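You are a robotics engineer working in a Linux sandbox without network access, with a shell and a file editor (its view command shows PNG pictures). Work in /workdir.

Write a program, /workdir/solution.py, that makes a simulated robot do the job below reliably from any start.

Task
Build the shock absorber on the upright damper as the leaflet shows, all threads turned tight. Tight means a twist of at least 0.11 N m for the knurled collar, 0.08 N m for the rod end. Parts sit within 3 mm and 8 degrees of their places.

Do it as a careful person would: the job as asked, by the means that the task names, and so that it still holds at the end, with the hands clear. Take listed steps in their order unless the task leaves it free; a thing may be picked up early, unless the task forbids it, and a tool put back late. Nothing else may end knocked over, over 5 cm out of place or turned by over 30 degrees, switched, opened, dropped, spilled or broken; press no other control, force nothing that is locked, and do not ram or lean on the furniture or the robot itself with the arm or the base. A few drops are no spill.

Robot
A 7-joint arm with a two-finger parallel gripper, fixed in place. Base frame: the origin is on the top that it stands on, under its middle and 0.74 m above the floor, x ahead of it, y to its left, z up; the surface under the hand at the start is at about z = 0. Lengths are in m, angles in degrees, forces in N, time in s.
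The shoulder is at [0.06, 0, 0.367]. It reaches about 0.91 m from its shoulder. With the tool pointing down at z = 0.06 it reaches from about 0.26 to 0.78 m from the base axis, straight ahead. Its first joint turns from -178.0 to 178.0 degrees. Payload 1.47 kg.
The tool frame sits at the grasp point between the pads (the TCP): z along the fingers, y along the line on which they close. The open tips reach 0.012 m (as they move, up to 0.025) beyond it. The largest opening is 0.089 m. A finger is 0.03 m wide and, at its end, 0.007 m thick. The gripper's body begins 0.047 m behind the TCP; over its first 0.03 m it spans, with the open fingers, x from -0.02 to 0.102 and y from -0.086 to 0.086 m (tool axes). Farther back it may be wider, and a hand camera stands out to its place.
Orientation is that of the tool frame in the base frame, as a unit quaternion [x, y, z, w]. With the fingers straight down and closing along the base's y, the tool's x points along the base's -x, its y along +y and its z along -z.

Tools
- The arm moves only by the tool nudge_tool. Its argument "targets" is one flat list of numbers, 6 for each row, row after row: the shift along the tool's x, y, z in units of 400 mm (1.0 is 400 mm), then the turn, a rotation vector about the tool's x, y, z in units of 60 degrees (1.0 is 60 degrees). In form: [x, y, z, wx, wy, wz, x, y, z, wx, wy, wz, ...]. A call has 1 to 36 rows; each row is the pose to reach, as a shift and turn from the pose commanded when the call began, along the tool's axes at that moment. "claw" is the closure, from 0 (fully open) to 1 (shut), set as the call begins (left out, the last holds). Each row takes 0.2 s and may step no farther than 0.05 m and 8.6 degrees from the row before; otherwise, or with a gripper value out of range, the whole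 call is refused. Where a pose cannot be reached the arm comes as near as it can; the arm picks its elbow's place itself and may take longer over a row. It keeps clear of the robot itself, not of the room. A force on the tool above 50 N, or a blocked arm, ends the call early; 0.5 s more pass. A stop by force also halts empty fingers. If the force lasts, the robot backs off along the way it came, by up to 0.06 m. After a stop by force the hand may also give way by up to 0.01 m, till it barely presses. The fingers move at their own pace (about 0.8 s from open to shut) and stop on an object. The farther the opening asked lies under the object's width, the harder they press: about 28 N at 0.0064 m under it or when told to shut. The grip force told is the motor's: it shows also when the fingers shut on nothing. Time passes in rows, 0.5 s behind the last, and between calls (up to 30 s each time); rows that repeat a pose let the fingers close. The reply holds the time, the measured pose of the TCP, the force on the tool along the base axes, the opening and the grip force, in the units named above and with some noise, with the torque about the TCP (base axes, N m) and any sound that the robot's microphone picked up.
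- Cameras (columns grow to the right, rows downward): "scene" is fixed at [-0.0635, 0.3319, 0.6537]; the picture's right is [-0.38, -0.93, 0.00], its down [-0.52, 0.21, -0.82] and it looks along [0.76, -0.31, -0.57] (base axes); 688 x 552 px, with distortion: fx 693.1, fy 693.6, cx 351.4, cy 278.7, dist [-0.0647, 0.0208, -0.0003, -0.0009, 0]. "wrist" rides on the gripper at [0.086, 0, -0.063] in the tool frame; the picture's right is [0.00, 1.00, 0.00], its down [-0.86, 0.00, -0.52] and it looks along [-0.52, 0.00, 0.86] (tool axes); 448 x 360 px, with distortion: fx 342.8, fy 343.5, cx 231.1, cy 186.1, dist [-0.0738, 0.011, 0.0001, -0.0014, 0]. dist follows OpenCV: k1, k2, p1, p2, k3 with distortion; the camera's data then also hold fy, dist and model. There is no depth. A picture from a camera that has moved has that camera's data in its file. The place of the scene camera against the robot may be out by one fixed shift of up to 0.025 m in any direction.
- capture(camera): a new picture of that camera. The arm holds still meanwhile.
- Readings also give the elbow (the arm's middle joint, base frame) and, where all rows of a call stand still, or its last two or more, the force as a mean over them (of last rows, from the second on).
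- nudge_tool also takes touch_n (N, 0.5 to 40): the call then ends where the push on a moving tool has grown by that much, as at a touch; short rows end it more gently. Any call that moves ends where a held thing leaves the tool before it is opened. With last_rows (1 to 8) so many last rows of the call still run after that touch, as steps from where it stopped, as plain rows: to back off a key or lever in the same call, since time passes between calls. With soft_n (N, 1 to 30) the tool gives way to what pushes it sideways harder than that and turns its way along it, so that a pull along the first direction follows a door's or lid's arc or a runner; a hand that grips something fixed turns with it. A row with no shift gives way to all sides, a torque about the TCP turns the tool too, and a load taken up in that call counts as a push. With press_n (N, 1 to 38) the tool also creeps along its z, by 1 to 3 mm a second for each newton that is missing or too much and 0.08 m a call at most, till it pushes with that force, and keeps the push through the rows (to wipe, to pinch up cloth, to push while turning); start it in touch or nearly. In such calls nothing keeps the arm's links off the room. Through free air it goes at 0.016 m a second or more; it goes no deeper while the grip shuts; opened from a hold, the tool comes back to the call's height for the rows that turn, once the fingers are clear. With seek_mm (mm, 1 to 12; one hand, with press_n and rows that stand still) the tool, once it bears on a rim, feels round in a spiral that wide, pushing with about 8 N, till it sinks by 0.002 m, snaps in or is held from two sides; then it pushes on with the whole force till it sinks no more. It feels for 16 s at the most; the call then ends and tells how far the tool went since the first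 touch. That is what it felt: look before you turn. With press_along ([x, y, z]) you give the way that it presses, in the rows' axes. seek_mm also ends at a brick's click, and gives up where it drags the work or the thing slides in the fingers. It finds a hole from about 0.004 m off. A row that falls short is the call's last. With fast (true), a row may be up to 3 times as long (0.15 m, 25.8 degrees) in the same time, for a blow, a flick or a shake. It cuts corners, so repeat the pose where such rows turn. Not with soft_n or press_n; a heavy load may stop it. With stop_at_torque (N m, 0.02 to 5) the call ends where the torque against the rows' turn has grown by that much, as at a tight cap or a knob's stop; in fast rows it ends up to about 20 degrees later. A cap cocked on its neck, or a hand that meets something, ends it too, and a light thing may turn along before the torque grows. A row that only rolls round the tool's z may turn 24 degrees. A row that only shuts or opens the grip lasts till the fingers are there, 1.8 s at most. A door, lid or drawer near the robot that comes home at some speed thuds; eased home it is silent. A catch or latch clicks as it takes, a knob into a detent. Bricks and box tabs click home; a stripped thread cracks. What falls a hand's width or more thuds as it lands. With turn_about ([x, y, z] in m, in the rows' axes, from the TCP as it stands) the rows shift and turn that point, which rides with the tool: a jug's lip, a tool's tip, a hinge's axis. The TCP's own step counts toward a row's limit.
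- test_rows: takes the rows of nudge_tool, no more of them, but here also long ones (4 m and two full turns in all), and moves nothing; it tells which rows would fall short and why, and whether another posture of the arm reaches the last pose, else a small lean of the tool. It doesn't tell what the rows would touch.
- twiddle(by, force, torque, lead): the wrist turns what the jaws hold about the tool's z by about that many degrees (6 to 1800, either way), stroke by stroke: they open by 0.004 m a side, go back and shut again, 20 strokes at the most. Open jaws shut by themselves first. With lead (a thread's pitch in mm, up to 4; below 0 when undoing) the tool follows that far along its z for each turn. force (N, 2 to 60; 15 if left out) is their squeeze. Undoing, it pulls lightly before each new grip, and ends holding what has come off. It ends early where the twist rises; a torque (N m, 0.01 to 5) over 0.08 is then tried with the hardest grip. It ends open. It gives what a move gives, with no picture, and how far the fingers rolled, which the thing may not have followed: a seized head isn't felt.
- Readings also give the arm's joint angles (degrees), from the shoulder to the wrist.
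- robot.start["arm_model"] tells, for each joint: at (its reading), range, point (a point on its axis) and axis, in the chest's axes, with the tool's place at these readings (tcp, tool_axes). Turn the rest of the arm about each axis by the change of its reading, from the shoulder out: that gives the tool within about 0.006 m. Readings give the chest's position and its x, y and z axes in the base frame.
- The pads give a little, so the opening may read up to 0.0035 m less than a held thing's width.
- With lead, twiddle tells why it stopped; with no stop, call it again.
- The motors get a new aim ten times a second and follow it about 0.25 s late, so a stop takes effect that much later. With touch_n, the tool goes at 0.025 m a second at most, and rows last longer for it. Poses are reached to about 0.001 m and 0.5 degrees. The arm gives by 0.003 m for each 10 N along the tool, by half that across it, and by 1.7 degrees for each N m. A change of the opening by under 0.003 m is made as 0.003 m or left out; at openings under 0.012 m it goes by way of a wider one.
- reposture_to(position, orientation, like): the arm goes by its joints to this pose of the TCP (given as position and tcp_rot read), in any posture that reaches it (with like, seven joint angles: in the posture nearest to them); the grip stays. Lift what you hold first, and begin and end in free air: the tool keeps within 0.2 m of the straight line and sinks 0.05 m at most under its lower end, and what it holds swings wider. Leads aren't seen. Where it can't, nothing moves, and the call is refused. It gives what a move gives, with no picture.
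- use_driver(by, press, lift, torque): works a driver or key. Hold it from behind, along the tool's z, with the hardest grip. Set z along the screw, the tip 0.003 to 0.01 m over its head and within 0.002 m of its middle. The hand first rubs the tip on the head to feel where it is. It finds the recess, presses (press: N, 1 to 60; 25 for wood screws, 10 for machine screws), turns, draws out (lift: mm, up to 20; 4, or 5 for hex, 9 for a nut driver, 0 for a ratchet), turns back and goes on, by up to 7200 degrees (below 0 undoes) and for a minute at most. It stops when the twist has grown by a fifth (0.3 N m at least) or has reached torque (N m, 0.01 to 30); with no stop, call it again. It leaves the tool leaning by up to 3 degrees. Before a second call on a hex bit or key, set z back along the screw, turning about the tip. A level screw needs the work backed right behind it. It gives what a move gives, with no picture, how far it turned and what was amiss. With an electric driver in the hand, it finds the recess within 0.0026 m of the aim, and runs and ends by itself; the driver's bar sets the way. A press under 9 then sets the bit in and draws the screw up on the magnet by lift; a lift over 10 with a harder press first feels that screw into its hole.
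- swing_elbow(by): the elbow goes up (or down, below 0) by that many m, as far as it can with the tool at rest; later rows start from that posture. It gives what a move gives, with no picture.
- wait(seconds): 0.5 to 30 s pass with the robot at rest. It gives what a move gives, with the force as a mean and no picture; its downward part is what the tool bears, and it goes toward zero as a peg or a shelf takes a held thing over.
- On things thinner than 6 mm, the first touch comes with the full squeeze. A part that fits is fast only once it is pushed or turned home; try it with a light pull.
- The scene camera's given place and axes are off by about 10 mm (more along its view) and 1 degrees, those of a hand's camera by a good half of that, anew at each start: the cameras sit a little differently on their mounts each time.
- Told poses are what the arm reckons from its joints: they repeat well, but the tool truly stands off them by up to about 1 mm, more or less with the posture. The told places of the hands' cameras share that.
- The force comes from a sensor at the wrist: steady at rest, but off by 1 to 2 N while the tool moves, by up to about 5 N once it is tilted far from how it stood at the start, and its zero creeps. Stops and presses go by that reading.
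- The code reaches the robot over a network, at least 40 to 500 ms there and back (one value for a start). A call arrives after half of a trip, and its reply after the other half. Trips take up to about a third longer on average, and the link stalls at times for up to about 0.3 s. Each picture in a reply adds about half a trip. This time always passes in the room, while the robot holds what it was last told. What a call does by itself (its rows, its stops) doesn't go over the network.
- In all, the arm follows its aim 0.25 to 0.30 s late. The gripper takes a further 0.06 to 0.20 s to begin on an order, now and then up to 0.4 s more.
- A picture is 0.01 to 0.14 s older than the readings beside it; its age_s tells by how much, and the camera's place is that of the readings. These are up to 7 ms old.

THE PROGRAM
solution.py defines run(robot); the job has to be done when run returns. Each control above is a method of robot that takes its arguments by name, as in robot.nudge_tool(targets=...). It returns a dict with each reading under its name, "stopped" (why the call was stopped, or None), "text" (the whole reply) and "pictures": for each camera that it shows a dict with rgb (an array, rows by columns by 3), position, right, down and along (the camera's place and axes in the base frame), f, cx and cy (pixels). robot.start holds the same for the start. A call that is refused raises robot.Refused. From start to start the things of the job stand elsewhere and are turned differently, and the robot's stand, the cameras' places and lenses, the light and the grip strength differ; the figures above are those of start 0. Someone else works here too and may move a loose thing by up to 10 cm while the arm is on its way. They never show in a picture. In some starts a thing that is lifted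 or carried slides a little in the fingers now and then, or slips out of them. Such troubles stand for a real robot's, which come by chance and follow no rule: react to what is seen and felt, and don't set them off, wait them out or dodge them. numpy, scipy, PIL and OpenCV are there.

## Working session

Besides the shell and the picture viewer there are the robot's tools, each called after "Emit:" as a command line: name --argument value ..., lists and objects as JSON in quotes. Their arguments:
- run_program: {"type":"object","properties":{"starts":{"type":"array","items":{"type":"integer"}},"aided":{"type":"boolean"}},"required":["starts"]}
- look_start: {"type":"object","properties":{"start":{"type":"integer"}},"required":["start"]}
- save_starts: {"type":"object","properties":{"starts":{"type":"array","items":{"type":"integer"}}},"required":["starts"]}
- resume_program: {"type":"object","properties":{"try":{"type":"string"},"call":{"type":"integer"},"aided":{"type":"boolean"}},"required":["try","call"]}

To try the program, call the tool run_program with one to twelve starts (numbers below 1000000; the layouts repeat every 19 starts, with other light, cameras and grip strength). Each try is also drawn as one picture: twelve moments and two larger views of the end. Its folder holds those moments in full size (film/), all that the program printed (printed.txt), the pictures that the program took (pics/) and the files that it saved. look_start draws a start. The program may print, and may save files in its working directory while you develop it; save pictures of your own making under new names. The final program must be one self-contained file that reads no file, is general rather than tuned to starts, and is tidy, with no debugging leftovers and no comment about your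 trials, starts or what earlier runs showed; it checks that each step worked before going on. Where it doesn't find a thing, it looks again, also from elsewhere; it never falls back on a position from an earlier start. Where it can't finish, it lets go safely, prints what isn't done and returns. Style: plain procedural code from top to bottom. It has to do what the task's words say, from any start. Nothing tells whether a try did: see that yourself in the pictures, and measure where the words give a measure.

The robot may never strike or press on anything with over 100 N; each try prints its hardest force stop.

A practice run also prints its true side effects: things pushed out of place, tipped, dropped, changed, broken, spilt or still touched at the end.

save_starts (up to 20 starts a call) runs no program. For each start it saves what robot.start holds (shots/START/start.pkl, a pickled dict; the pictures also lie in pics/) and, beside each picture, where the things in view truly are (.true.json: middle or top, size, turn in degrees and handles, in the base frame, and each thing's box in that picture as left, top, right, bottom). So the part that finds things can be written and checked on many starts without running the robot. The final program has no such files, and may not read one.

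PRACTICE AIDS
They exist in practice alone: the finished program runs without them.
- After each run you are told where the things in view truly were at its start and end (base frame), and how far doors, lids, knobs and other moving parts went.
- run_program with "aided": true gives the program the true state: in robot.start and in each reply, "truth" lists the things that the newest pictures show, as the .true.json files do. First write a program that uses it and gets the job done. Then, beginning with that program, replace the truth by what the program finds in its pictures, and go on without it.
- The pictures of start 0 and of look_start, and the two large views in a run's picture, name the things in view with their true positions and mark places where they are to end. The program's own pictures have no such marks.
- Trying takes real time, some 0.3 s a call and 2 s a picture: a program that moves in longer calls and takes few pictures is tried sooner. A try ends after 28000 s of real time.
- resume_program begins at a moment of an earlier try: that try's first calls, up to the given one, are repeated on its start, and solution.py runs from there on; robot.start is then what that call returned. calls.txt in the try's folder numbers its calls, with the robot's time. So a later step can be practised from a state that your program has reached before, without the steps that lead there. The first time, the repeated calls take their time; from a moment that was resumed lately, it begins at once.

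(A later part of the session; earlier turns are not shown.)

```bash
cd /workdir && wc -l src/*.py dev/*.py && cat src/a_head.py src/b_arm.py
```

```text
   67 src/a_head.py
  221 src/b_arm.py
  116 src/c_cam.py
  102 src/d_find.py
  152 src/e_parts.py
  228 src/f_handle.py
  108 src/g_build.py
   32 src/z_run.py
   19 dev/bad.py
   56 dev/base.py
   14 dev/e1.py
   28 dev/e10.py
   25 dev/e11.py
   18 dev/e2.py
   26 dev/e3.py
   38 dev/e4.py
   22 dev/e5.py
   20 dev/e6.py
   33 dev/e7.py
   13 dev/e8.py
   54 dev/e9.py
   44 dev/kin.py
   17 dev/lib.py
   12 dev/mont.py
   57 dev/mov.py
   13 dev/rep.py
   18 dev/show.py
   24 dev/t.py
   10 dev/t2.py
   23 dev/vis0.py
   67 dev/wrap.py
 1677 total
"""Builds the shock absorber on the upright damper, in the order that the leaflet shows."""
import itertools

import cv2
import numpy as np
from scipy.optimize import least_squares
from scipy.spatial.transform import Rotation

# The parts, in the leaflet's order (m). rings: the outline as (height, radius) from the part's
# lower end; width: what the jaws close on; tips: how high the fingertips hold it; seat: the height
# of its lower end in the finished stack; mouth: the height at which it meets a close fit.
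PARTS = {
    'knurled collar': dict(hue=150, rings=[(0, .017), (.009, .017)],
                           width=.034, tips=.0015, seat=.038, mouth=.080),
    'short spring': dict(hue=272, rings=[(0, .013), (.022, .013)],
                         width=.026, tips=.012, seat=.041, mouth=.080),
    'spring divider': dict(hue='white', rings=[(0, .016), (.009, .016)],
                           width=.032, tips=.0015, seat=.060, mouth=.080),
    'bump stop': dict(hue=304, rings=[(0, .0075), (.013, .0075)],
                      width=.015, tips=.003, seat=.083, mouth=.132),
    'long spring': dict(hue=209, rings=[(0, .013), (.048, .013)],
                        width=.026, tips=.030, seat=.066, mouth=.080),
    'spring cup': dict(hue=5, rings=[(0, .010), (.004, .015), (.012, .015)],
                       width=.030, tips=.003, seat=.110, mouth=.132),
    'rod end': dict(hue='black', rings=[(0, .006), (.008, .006)],
                    width=.0105, tips=.013, seat=.1275, mouth=.132),
}
EYE_HEIGHT, EYE_RADIUS, EYE_THICKNESS = .0205, .0095, .0105    # the rod end's flat eye
ROD_TIP = .132
PLATE = np.array([.045, .032, .006])                           # half length, half width, top
SCREWS = np.array([[x, y, .007] for x in (-.0365, .0365) for y in (-.0235, .0235)])
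LEAFLET_WIDTH, LEAFLET_DEPTH, LEAFLET_HEIGHT, LEAFLET_SLOPE = .42, .193, .265, 55.0
UP = np.array([0.0, 0.0, 1.0])
DIRECTIONS = np.array([[np.cos(a), np.sin(a)] for a in np.radians(np.arange(0, 360, 10))])

S = {}    # what is known in this run: readings, aim, camera mount, damper, parts


def heading(angle):
    return np.array([np.cos(np.radians(angle)), np.sin(np.radians(angle)), 0.0])


def bearing(vector):
    return np.degrees(np.arctan2(vector[1], vector[0]))


def wrap(angle):
    return (angle + 180) % 360 - 180


def turn(axis, angle):
    return Rotation.from_rotvec(np.asarray(axis, float) * angle, degrees=True).as_matrix()


def turn_between(first, second):
    """Rotation vector in degrees from one orientation to another, in the first one's axes."""
    return Rotation.from_matrix(first.T @ second).as_rotvec(degrees=True)


def hand(yaw, lean=0.0):
    """Fingers down with the camera towards yaw; a positive lean lowers the camera's side."""
    return turn(UP, yaw) @ np.diag([1.0, -1.0, -1.0]) @ turn([0, 1, 0], -lean)



class Trouble(Exception):
    """A step that cannot be finished."""


# ---------------------------------------------------------------- the arm and the room around it

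def forward(joints):
    """TCP, tool axes, and a point and the direction of each joint's axis."""
    model = S['model']
    axes, shift, points, directions = np.eye(3), np.zeros(3), [], []
    for axis, point, change in zip(model['axis'], model['point'], joints - model['at']):
        points.append(axes @ point + shift)
        directions.append(axes @ axis)
        spin = cv2.Rodrigues(axis * np.radians(change))[0]
        shift, axes = shift + axes @ (point - spin @ point), axes @ spin
    return (axes @ model['tcp'] + shift + S['chest'], axes @ model['tool_axes'].T,
            np.array(points) + S['chest'], np.array(directions))


def azimuth(place):
    return bearing(place - S['shoulder'])


def radius(place):
    return np.linalg.norm((place - S['shoulder'])[:2])


def yaw_lean(axes):
    yaw = bearing(axes[:, 1]) + 90
    return yaw, np.degrees(np.arctan2(-axes[:, 2] @ heading(yaw), -axes[2, 2]))


def posture(place, axes):
    """Elbow-up joint angles for a pose, or None if it is not within easy reach."""
    towards = azimuth(place - 0.2 * axes[:, 2])
    joints = np.array([towards, 10, 0, 90, 0, 80, wrap(towards - yaw_lean(axes)[0])])
    for _ in range(40):
        tcp, tool, points, directions = forward(joints)
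        error = np.r_[place - tcp, 0.3 * tool @ np.radians(turn_between(tool, axes))]
        if np.linalg.norm(error) < 5e-4:
            easy = 25 < joints[3] < 174 and joints[5] > (-20 if abs(joints[4]) < 5 else 15) and abs(joints[6]) < 152
            return joints if easy and np.abs(joints[[0, 4]]).max() < 165 else None
        slopes = np.delete(np.vstack([np.cross(directions, tcp - points).T, 0.3 * directions.T]), 2, 1)
        step = np.linalg.solve(slopes.T @ slopes + 1e-5 * np.eye(6), slopes.T @ error)
        joints += np.insert(np.degrees(step) * min(1, 0.4 / np.abs(step).max()), 2, 0)
    return None


def finger_length(opening):
    return np.interp(opening, [.035, .045, .060, .089], [.025, .0237, .0212, .0125])


def hand_points(opening):
    """Points that fill the fingers, body and camera, in the tool frame."""
    tip, y = finger_length(opening), opening / 2
    finger = [(-.0155, .0155, y, y + .007, tip - .011, tip, .006),
              (-.0155, .0155, y, y + .014, -.015, tip - .011, .008),
              (-.017, .017, y, y + .032, -.030, -.015, .012),
              (-.017, .017, .010, y + .048, -.085, -.032, .016)]
    boxes = finger + [(a, b, -d, -c, e, f, g) for a, b, c, d, e, f, g in finger] + [
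        (-.021, .029, -.05, .05, -.080, -.047, .017), (-.040, .040, -.05, .05, -.260, -.080, .030),
        (.060, .110, -.025, .025, -.100, -.063, .017), (.036, .085, -.015, .015, -.125, -.085, .020),
        (-.055, -.030, -.017, .017, -.118, -.081, .018)]
    grids = [np.meshgrid(*[np.linspace(box[k], box[k + 1], int((box[k + 1] - box[k]) / box[6]) + 2)
                           for k in (0, 2, 4)]) for box in boxes]
    return np.vstack([np.stack(grid, -1).reshape(-1, 3) for grid in grids])


def box_distance(points, middle, half, yaw=0.0):
    outside = np.abs((points - middle) @ turn(UP, yaw)) - half
    return np.linalg.norm(np.maximum(outside, 0), axis=1) + np.minimum(outside.max(1), 0)


def post_distance(points, place, size, top):
    aside, above = np.linalg.norm(points[:, :2] - place[:2], axis=1) - size, points[:, 2] - top
    return np.hypot(np.maximum(aside, 0), np.maximum(above, 0)) + np.minimum(np.maximum(aside, above), 0)


def fixture_gaps(points, damper=True):
    """Distance of each point from the robot's stand, the damper and the leaflet."""
    gaps = [box_distance(points, [0, .035, 0], [.14, .175, S['shoulder'][2] - 0.262]) - 0.005]
    if 'damper' in S and damper:
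        gaps += [box_distance(points, S['damper'], PLATE, S['along']) - 0.001,
                 post_distance(points, S['damper'], .014, .084),
                 post_distance(points, S['damper'], .004, ROD_TIP)]
        gaps += [post_distance(points, S['damper'], max(PARTS[name]['width'] / 2, EYE_RADIUS) + .001,
                               PARTS[name]['seat'] + length(name)) for name in S['fitted']]
    if 'leaflet' in S:
        foot, yaw = S['leaflet']
        along, front, height = ((points - foot) @ turn(UP, yaw)).T
        slope = np.radians(LEAFLET_SLOPE)
        gaps += [front + LEAFLET_DEPTH,
                 np.max([np.abs(along) - LEAFLET_WIDTH / 2, height - LEAFLET_HEIGHT,
                         front * np.sin(slope) + height * np.cos(slope)], 0) - 0.004]
    return np.min(gaps, 0)


def clearance(points, ignore=()):
    """Least distance from points to the fixtures and to the parts that lie about."""
    gaps = [fixture_gaps(points, 'damper' not in ignore)]
    for name, (middle, axes) in S['places'].items():
        if name not in ignore:
            body = outline(name, middle, axes)
            size = np.linalg.norm((body - middle)[:, :2], axis=1).max()
            gaps.append(post_distance(points, middle, size, body[:, 2].max()) - 0.001)
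    return np.min(gaps)


def room_at(place, axes, opening, ignore=()):
    return clearance(place + hand_points(opening) @ axes.T, ignore)


def reachable(place, axes):
    """The arm reaches the pose, with its forearm clear of the room."""
    joints = posture(place, axes)
    if joints is None:
        return False
    points = forward(joints)[2]
    forearm = np.linspace(points[3], place - 0.25 * axes[:, 2], 8)
    return clearance(forearm) > 0.065 and forearm[:, 2].min() > 0.08


def note(reply):
    S['at'] = np.array(reply['position'], float)
    S['axes'] = Rotation.from_quat(reply['tcp_rot']).as_matrix()
    S['force'], S['torque'] = np.array(reply['ft_force']), np.array(reply['torque'])
    S['joints'], S['width'] = np.array(reply['joint angles']), reply['grip_width']
    return not reply['stopped']


def follow(poses, batch=20, **options):
    """Runs the TCP through (place, axes) poses; False if the arm stopped on the way."""
    for first in range(0, len(poses), batch):
        place, axes = S['aim']
        rows = [np.r_[axes.T @ (p - place) / 0.4, turn_between(axes, a) / 60]
                for p, a in poses[first:first + batch]]
        S['aim'] = poses[first + len(rows) - 1]
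        if not note(S['robot'].nudge_tool(targets=np.concatenate(rows).tolist(), **options)):
            S['aim'] = S['at'], S['axes']
            return False
    return True


def line(start, goal, step=0.04):
    twist = turn_between(start[1], goal[1])
    count = int(max(np.linalg.norm(goal[0] - start[0]) / step, np.linalg.norm(twist) / 8)) + 1
    return [(start[0] + (goal[0] - start[0]) * share, start[1] @ turn(twist, share))
            for share in np.arange(1, count + 1) / count]


def move(place, axes=None, step=0.04, **options):
    return follow(line(S['aim'], (place, S['aim'][1] if axes is None else axes), step), 36, **options)


def rise(by):
    move(S['aim'][0] + by * UP)


def jaws(opening):
    S['opening'] = float(np.clip(opening, 0, 0.089))
    follow([S['aim']] * 3, claw=1 - S['opening'] / 0.089)


def settle(place, axes, within=0.0012):
    """Corrects the aim till the measured pose is the wanted one."""
    for _ in range(3):
        if np.linalg.norm(S['at'] - place) < within and np.linalg.norm(turn_between(S['axes'], axes)) < 0.7:
            break
        S['aim'] = S['at'], S['axes']
        move(place, axes)


def arc(start, goal):
    """Poses that swing round the robot's column and never wind the wrist past its limit."""
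    ends = []
    for place, axes in (start, goal):
        yaw, lean = yaw_lean(axes)
        ends.append(np.array([radius(place), azimuth(place), place[2], wrap(yaw - azimuth(place)), lean]))
    out, swing, up, roll, nod = ends[1] - ends[0]
    length = np.linalg.norm([out, up, np.radians(swing) * max(ends[0][0], ends[1][0])])
    count = int(max(length / 0.04, np.hypot(swing + roll, nod) / 8)) + 1
    return [(S['shoulder'] * [1, 1, 0] + r * heading(a) + z * UP, hand(a + yaw, lean))
            for r, a, z, yaw, lean in np.linspace(*ends, count + 1)[1:]]


def route(place, axes):
    """The lowest way to a pose that keeps the hand, and what it holds, clear of everything."""
    start, points = S['aim'], hand_points(S['opening'])
    if S['held']:
        points = np.vstack([points, outline(S['held'], *S['hold'])])
    margin = min(0.012, *(clearance(p + points @ a.T) - 0.001 for p, a in (start, (place, axes))))
    poses = arc(start, (place, axes))
    for height in np.arange(max(start[0][2], place[2]), 0.40, 0.03):
        if all(clearance(p + points @ a.T) > margin and (p + points @ a.T)[:, 2].min() > 0.008
               for p, a in poses):
            break
        high = [(np.r_[p[:2], height], a) for p, a in (start, (place, axes))]
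        poses = line(start, high[0]) + arc(*high) + line(high[1], (place, axes))
    return poses


def mend_posture():
    """Brings the elbow back over the arm's plane if it has wandered off."""
    place, axes = S['aim']
    joints = posture(place, axes)
    if joints is not None and np.abs(joints - S['joints']).max() > 35:
        try:
            note(S['robot'].reposture_to(position=place.tolist(), like=joints.tolist(),
                                         orientation=Rotation.from_matrix(axes).as_quat().tolist()))
        except S['robot'].Refused:
            pass


def travel(place, axes):
    for _ in range(3):
        follow(route(place, axes))
        if np.linalg.norm(S['at'] - place) < 0.008:
            settle(place, axes)
            if place[2] > 0.19 and not S['held']:
                mend_posture()
            return
        S['aim'] = S['at'], S['axes']
    raise Trouble('the arm does not get to where it is needed')
```

```bash
cd /workdir && cat src/f_handle.py src/g_build.py src/z_run.py dev/wrap.py dev/build.sh dev/lib.py
```

```text
def scan():
    """Takes a picture and updates the places of the loose parts in it."""
    loose = [name for name in PARTS if name not in S['fitted'] and name != S['held']]
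    view = look()
    found = spot_parts(view, loose)
    for name, (misfit, pose, share) in found.items():
        known = S['places'].get(name)
        if known is None or share > 0.85 or np.linalg.norm(known[0] - pose[0]) > 0.01:
            S['places'][name] = pose
    debug('scan', {n: (np.round(m[1][0] * 1000, 1).tolist(), round(m[1][1][2, 2], 1), round(m[0] * 1000, 1), round(m[2], 1)) for n, m in found.items()})
    return view, found


def overviews(spots):
    """Moves the camera over the table, to spots given as (along, in front of) the damper."""
    for along, front in spots:
        target = S['damper'] + turn(UP, S['leaflet'][1] if 'leaflet' in S else S['along']) @ [along, front, 0]
        target += (np.clip(radius(target), 0.22, 0.75) - radius(target)) * heading(azimuth(target))
        pose = viewpoint(target, 0.44)
        if pose is not None:
            travel(*pose)
            yield


def survey():
    views = [look() for _ in overviews([(0.2, 0), (0, 0), (-0.2, 0)])]
    S['leaflet'] = find_leaflet(views)
    best = {}
    for view in views:
        for name, match in spot_parts(view, PARTS).items():
            if name not in best or match[0] < best[name][0]:
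                best[name] = match
    S['places'] = {name: match[1] for name, match in best.items()}
    debug('survey', {n: (np.round(m[1][0] * 1000, 1).tolist(), round(m[1][1][2, 2], 1), round(m[0] * 1000, 1), round(m[2], 1)) for n, m in best.items()})


def search(name):
    """Looks for a part from above, first round its last place and then all over the table."""
    last = S['places'].pop(name, (S['damper'], None))[0]
    near = turn(UP, S['leaflet'][1]).T @ (last - S['damper'])
    jaws(0.089)
    for _ in overviews([near[:2], (0, .1), (.2, .05), (-.2, .05), (-.1, -.05), (.1, -.05), (.35, -.05), (.3, .15)]):
        if name in scan()[1]:
            return True
    return False


# ---------------------------------------------------------------- handling the parts

def upright(name):
    return S['places'][name][1][2, 2] > 0.9


def grip_width(name):
    return 2 * EYE_RADIUS if name == 'rod end' and not upright(name) else PARTS[name]['width']


def grip_pose(name, yaw, lean):
    """The TCP's pose for taking a part from the table, with the fingertips just clear of it."""
    middle, axes = S['places'][name]
    tool = hand(yaw, lean)
    if upright(name):
        offset = 0.007 * np.sign(lean)
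        height = PARTS[name]['tips'] + (0.0155 - abs(offset)) * abs(np.sin(np.radians(lean)))
        return np.r_[middle[:2], height] - tool @ [offset, 0, 0.025], tool
    if name == 'rod end':
        middle = middle + (EYE_HEIGHT - length(name) / 2) * axes[:, 2]
    height = max(0.0015, middle[2] - 0.008) + 0.0155 * abs(np.sin(np.radians(lean)))
    return np.r_[middle[:2], height] - tool @ [0, 0, 0.025], tool


def above(pose, height=0.065):
    return pose[0] + height * UP, pose[1]


def plan_grip(name, leans):
    """The roomiest of the ways to take a part that the arm can reach: (yaw, lean, opening), or None."""
    middle, axes = S['places'][name]
    yaws = azimuth(middle) + np.arange(-140, 141, 10)
    if name == 'rod end' or not upright(name):
        yaws = bearing(axes[:, 0] if upright(name) else axes[:, 2]) + np.array([0, 180])
    options = []
    for yaw, lean, slack in itertools.product(yaws, leans, (0.016, 0.008)):
        pose, opening = grip_pose(name, yaw, lean), grip_width(name) + slack
        room = min(room_at(*above(pose, height), opening, [name]) for height in (0, 0.03, 0.065))
        if room > 0.0015:
            cost = abs(lean) / 4000 + abs(wrap(yaw - azimuth(middle))) / 30000 - slack / 2 - min(room, 0.012)
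            options.append((cost, yaw, lean, opening))
    for _, yaw, lean, opening in sorted(options):
        pose = grip_pose(name, yaw, lean)
        if reachable(*pose) and reachable(*above(pose)) and reachable(*above(pose, 0.17)):
            return yaw, lean, opening
    return None


def inspect(name):
    """Brings the hand over a part and measures it there; gives the way to take it, or None."""
    for _ in range(8):
        if name not in S['places'] and not search(name):
            break
        before = S['places'][name]
        way = plan_grip(name, [0]) or plan_grip(name, [-10, 10, -20, 20, -30, 30])
        debug('way', name, way)
        if way is None:
            if not search(name):
                break
            continue
        travel(*above(grip_pose(name, *way[:2])))
        jaws(max(way[2], 0.05) if room_at(*S['aim'], max(way[2], 0.05)) > 0.005 else way[2])
        if name not in scan()[1]:
            search(name)
            continue
        middle, axes = S['places'][name]
        again = plan_grip(name, [way[1]])
        if again and np.linalg.norm(middle - before[0]) < 0.012 and abs(axes[2, 2] - before[1][2, 2]) < 0.5:
            return again
    raise Trouble('the %s was not found within reach' % name)


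def holding():
    return abs(S['width'] - S['gripped']) < 0.003


def take(name, pose, opening):
    """Closes on a part that has just been measured and lifts it; False if it isn't in the jaws."""
    jaws(opening)
    travel(*above(pose, 0.02))
    if not move(*pose, step=0.004, touch_n=4):
        if S['at'][2] > pose[0][2] + 0.002:
            rise(0.05)
            return False
        move(pose[0] + 0.001 * UP, pose[1])
    width = grip_width(name)
    jaws(width - 0.009)
    middle, axes = S['places'].pop(name)
    S['hold'] = S['axes'].T @ (middle - S['at']) * [1, 0, 1], S['axes'].T @ axes
    S['held'], S['gripped'] = name, S['width']
    if abs(S['width'] - width) > 0.0035:
        let_go(opening)
        return False
    look()
    rise(0.06)
    return True


def let_go(opening):
    """Opens the jaws where they are and lifts them clear."""
    name, (middle, axes) = S['held'], S['hold']
    S['places'][name], S['held'] = (S['at'] + S['axes'] @ middle, S['axes'] @ axes), None
    jaws(opening)
    rise(0.06)


def carrying(place, tool):
    """The TCP's pose that puts the lowest point of the held part at a place, under its middle."""
    body = outline(S['held'], *S['hold']) @ tool.T
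    return place - np.r_[(tool @ S['hold'][0])[:2], body[:, 2].min()], tool


def set_down(place, tool):
    pose = carrying(place, tool)
    travel(*above(pose, 0.04))
    move(*above(pose, 0.008))
    move(*above(pose, -0.003), step=0.001, touch_n=2)
    let_go(S['gripped'] + 0.014)


def free_spots():
    """Bare places in front of the damper that the arm reaches well, the roomiest first."""
    spots = [S['damper'] + turn(UP, S['leaflet'][1]) @ [along, front, 0]
             for along in np.arange(-.21, .22, .03) for front in (0, .03, .06, .09, .12)]
    spots = [spot for spot in spots if 0.36 < radius(spot) < 0.56]
    return sorted(spots, key=lambda spot: 0.1 * np.linalg.norm(spot - S['damper']) - min(clearance(spot[None]), 0.085))


def tipping(name, middle, yaw):
    """The hand's poses before and after it turns a lying part upright; the lower end points to yaw."""
    slope = 94 if name == 'rod end' else 90
    first, second = hand(yaw, -52), hand(yaw, slope - 52)
    back = min(0.0075, length(name) / 4)
    corner = np.r_[middle[:2], 0.0012] - back * heading(yaw)
    pick = corner - first @ [-0.015, 0, 0.025]
    lower = middle + length(name) / 2 * heading(yaw)
    return (pick, first), (middle * [1, 1, 0] + second @ first.T @ (pick - lower), second)


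def can_tip(name, middle, yaw):
    poses = [above(pose, height) for pose in tipping(name, middle, yaw) for height in (0, 0.05)]
    return (all(room_at(*pose, grip_width(name) + 0.016, [name]) > 0.01 for pose in poses)
            and all(reachable(*pose) for pose in poses))


def stand_up(name, way):
    """Turns a lying part upright where it is, or first lays it where there is room for that."""
    middle, axes = S['places'][name]
    ends = [bearing(-axes[:, 2])] + [bearing(axes[:, 2])] * (name not in ('rod end', 'spring cup'))
    for yaw in ends:
        if can_tip(name, middle, yaw):
            first, second = tipping(name, middle, yaw)
            if yaw != ends[0]:
                S['places'][name] = middle, turn(UP, 180) @ axes
            if take(name, first, grip_width(name) + 0.016):
                set_down(middle * [1, 1, 0], second[1])
            return
    for spot, side in itertools.product(free_spots()[:12], (-90, 90, -60, 60, -120, 120)):
        yaw = azimuth(spot) + side
        tool = turn(UP, yaw - ends[0]) @ hand(*way[:2])
        if can_tip(name, spot + middle[2] * UP, yaw) and reachable(spot + 0.03 * UP, tool):
            if take(name, grip_pose(name, *way[:2]), way[2]):
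                set_down(spot, tool)
            return
    raise Trouble('there is no room to stand the %s up' % name)


def fetch(name):
    """Ends with the part held upright in a hand that points straight down."""
    for _ in range(10):
        way = inspect(name)
        if not upright(name):
            stand_up(name, way)
        elif take(name, grip_pose(name, *way[:2]), way[2]):
            if way[1] == 0:
                return
            spot = free_spots()[0]
            set_down(spot, hand(azimuth(spot), way[1]))
    raise Trouble('the %s could not be picked up' % name)


# ---------------------------------------------------------------- building

def outward():
    """The heading of the plate's long side, away from the robot."""
    return S['along'] + 180 * (abs(wrap(S['along'] - azimuth(S['damper']))) > 90)


def put_on(name):
    """Lowers the held part over the rod and lets it go there; False if it did not get on."""
    part = PARTS[name]
    tool = hand(outward())
    top = carrying(S['damper'] + (ROD_TIP + 0.012) * UP, tool)
    travel(*top)
    look()
    if not holding():
        S['held'] = None
        return False
    settle(*top, within=0.0007)
    lowest = max(carrying(S['damper'] + (part['seat'] - 0.001) * UP, tool)[0][2], ROD_TIP - 0.043)
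    move(np.r_[top[0][:2], lowest], tool, step=0.004, touch_n=3)
    depth = S['at'][2] - top[0][2] + ROD_TIP + 0.012
    debug('depth', name, depth, 'seat', part['seat'])
    if depth > part['mouth'] - 0.003:
        raise Trouble('the %s does not go on' % name)
    S['held'] = None
    S['fitted'].append(name)
    jaws(S['gripped'] + 0.014)
    if name != 'rod end':
        move(S['damper'] + 0.19 * UP)
        look()
    return True


def twist():
    """The torque with which the damper resists a clockwise turn."""
    return S['torque'][2] + np.cross(S['at'] - S['damper'], S['force'])[2]


def screw(name, pose_at, yaw, span, pitch, turns, tight, gap):
    """Turns a part clockwise, stroke by stroke between the yaws of span, till it is tight."""
    turned = 0.0

    def sweep(by, step, **options):
        count = int(abs(by) / step) + 1
        feed = pitch / 360 * (S['opening'] < PARTS[name]['width'])
        return follow([pose_at(yaw + share * by, min(turned, 360 * turns) * pitch / 360 - share * by * feed)
                       for share in np.arange(1, count + 1) / count], 36 if step < 6 else 8, **options)

    while turned < 360 * (turns + 1.5):
        idle = twist()
        jaws(PARTS[name]['width'] - 0.009)
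        if abs(S['width'] - PARTS[name]['width']) > 0.0035:
            raise Trouble('the %s is not between the jaws' % name)
        creep = 0
        while yaw > span[1] + 0.5 or twist() - idle > 0.4 * tight and yaw > span[1] - 20:
            by = -2 if creep or yaw <= span[1] + 0.5 else span[1] - yaw
            stopped = not sweep(by, 4.5, **({} if by == -2 else dict(stop_at_torque=0.45 * tight)))
            if stopped:
                by, creep = wrap(yaw_lean(S['axes'])[0] - yaw - by / 2) + by / 2, 4
            yaw, turned = yaw + by, turned - by
            creep = max(creep - 1, int(twist() - idle > 0.4 * tight))
            debug('twist', round(twist() - idle, 3), 'turned', round(turned), 'yaw', round(yaw - outward()))
            if twist() - idle >= tight:
                held = twist()
                jaws(gap)
                debug('tight', name, held - twist(), turned, yaw - outward())
                return
        jaws(gap)
        sweep(span[0] - yaw, 8 if name != 'rod end' else 20)
        yaw = span[0]
    raise Trouble('the %s does not come tight' % name)


def tighten_collar():
    name, lean, pad = 'knurled collar', 22, np.array([-0.005, 0, 0.016])
    middle = S['damper'] + (PARTS[name]['seat'] + length(name) / 2) * UP

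    def pose_at(yaw, sunk):
        return middle - sunk * UP - hand(yaw, lean) @ pad, hand(yaw, lean)

    for towards in S['leaflet'][1] + 90 + np.array([-45, -30, -60, -15, 0, -75, 30, 45, 60]):
        poses = [pose_at(towards + side, 0.006) for side in (-80, -60, -30, 0, 30, 60)]
        if all(room_at(*pose, 0.046, ['damper']) > 0.004 and reachable(*pose) for pose in poses):
            break
    else:
        raise Trouble('there is no room to turn the collar')
    jaws(0.05)
    start = pose_at(towards + 60, 0)
    travel(*above(start, 0.12))
    move(*above(start, 0.02))
    if not move(*start, step=0.004, touch_n=5):
        raise Trouble('the fingers do not get round the collar')
    screw(name, pose_at, towards + 60, (towards + 60, towards - 60), 0.0015, 4, 0.22, 0.046)
    rise(0.14)
    look()


def tighten_rod_end():
    start = S['aim'][0]

    def pose_at(yaw, sunk):
        return start - sunk * UP, hand(yaw)

    screw('rod end', pose_at, outward(), (outward() + 90, outward() - 90), 0.0008, 6, 0.17, 0.035)
    rise(0.07)
    look()


def begin(robot):
    start = robot.start
    camera = view_of(start['pictures']['wrist'])
    S.clear()
    note(start)
    model = {key: np.array(start['arm_model'][key], float) for key in ('at', 'point', 'axis', 'tcp', 'tool_axes')}
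    chest = np.array(start['chest position'], float)
    S.update(robot=robot, model=model, chest=chest, shoulder=chest + model['point'][1],
             aim=(S['at'], S['axes']), opening=S['width'], mount=np.zeros(6), places={}, held=None, fitted=[],
             lens=S['axes'].T @ (camera['origin'] - S['at']), gaze=S['axes'].T @ camera['axes'][:, 2])


def run(robot):
    begin(robot)
    try:
        calibrate(*find_damper())
        survey()
        for name in PARTS:
            for _ in range(5):
                fetch(name)
                if put_on(name):
                    break
            else:
                raise Trouble('the %s could not be put on' % name)
            if name == 'knurled collar':
                tighten_collar()
        tighten_rod_end()
        print('The shock absorber is built.')
    except Trouble as trouble:
        print('Not finished:', trouble)


import pickle, sys, time, traceback
np.set_printoptions(precision=4, suppress=True, linewidth=220)
DEV = dict(n=0, truth={}, t=0, calls=0)


def log(*a):
    with open('log.txt', 'a') as f:
        print(*a, file=f)


def debug(*a):
    log('  #', *a)


class Logged:
    def __init__(self, robot):
        self.r, self.start, self.Refused = robot, robot.start, robot.Refused
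        self.take(robot.start)

    def take(self, reply):
        t = reply.get('truth')
        t = t['things'] if isinstance(t, dict) else t
        DEV['now'] = {x['name']: x for x in t or []}
        DEV['truth'].update(DEV['now'])

    def who(self):
        names = [f.name + ':' + str(f.lineno) if k == 0 else f.name for k, f in enumerate(traceback.extract_stack()[::-1][2:]) if f.name not in ('<module>', 'run', 'real_run')]
        return '<'.join(n for n in [x.split(':')[0] for x in names[:5]] if n not in ('follow', 'main', '_run', 'call', '_run_code', '_run_module_as_main'))

    def capture(self, camera):
        reply = self.r.capture(camera=camera)
        DEV['calls'] += 1
        self.take(reply)
        pic = dict(reply['pictures'][camera])
        name = '%03d' % DEV['n']
        DEV['n'] += 1
        cv2.imwrite(name + '.png', pic.pop('rgb')[:, :, ::-1])
        keep = {k: v for k, v in S.items() if k != 'robot'}
        pickle.dump(dict(pic=pic, S=keep, truth=DEV['now'], camera=camera, who=self.who(), call=DEV['calls']), open(name + '.pkl', 'wb'))
        extra = ''
        held = S.get('held')
        if held and held in DEV['now']:
            t = DEV['now'][held]
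            extra = 'TRUE in hand %s tilt %s yaw %s' % (np.round(S['axes'].T @ (np.array(t['centre']) - S['at']) * 1000, 1), t['tilt'], t['yaw'])
        log('c%d' % DEV['calls'], 'PIC', name, camera, self.who(), extra)
        return reply

    def __getattr__(self, name):
        def call(**kw):
            reply = getattr(self.r, name)(**kw)
            DEV['calls'] += 1
            R = Rotation.from_quat(reply['tcp_rot']).as_matrix()
            opts = {k: (round(v, 3) if isinstance(v, float) else v) for k, v in kw.items() if k not in ('targets', 'position', 'orientation', 'like', 'turn_about')}
            log('c%d t%.0f' % (DEV['calls'], reply['time']), name[:3], len(kw.get('targets', [])) // 6, self.who(), opts or '', 'p', np.round(np.array(reply['position']) * 1000, 1), 'yl %.1f %.1f' % yaw_lean(R),
                  'e', np.round((np.array(reply['position']) - S['aim'][0]) * 1000, 1), 'F', reply['ft_force'], 'T', reply['torque'], 'w', reply['grip_width'], 'j', np.round(reply['joint angles']).astype(int),
                  ('STOP ' + reply['stopped'][:110]) if reply['stopped'] else '', ('SOUND ' + str(reply['sound'])) if reply.get('sound') else '')
            return reply
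        return call


real_run = run


def run(robot):
    real_run(Logged(robot))
cd /workdir
if [ "$1" = final ]; then cat src/*.py | grep -v '^ *debug(' > solution.py; else cat src/*.py dev/wrap.py > solution.py; fi
python -m py_compile solution.py
import glob,pickle,json,sys,os
for f in sorted(glob.glob('/workdir/src/*.py')): exec(compile(open(f).read(),f,'exec'))
np.set_printoptions(precision=4,suppress=True,linewidth=170)
def things(i):
    d={}
    for j in range(i%19,59,19):
        for c in ['scene','wrist']:
            for t in json.load(open(f'/workdir/shots/{j}/pics/000_{c}.true.json'))['things']: d.setdefault(t['name'],t)
    return d
def debug(*a): print('  #',*a)
def load(f):
    d=pickle.load(open(f+'.pkl','rb')); pic=d['pic']; pic['rgb']=cv2.imread(f+'.png')[:,:,::-1]
    S.clear(); S.update(d['S'])
    v=view_of(pic)
    if d['camera']=='wrist': v.update(fix=S['mount'],at=S['at'],tool=S['axes'],opening=S['width'])
    v['truth']=d['truth']; v['who']=d['who']; v['raw']=pic['rgb']
    return v
```

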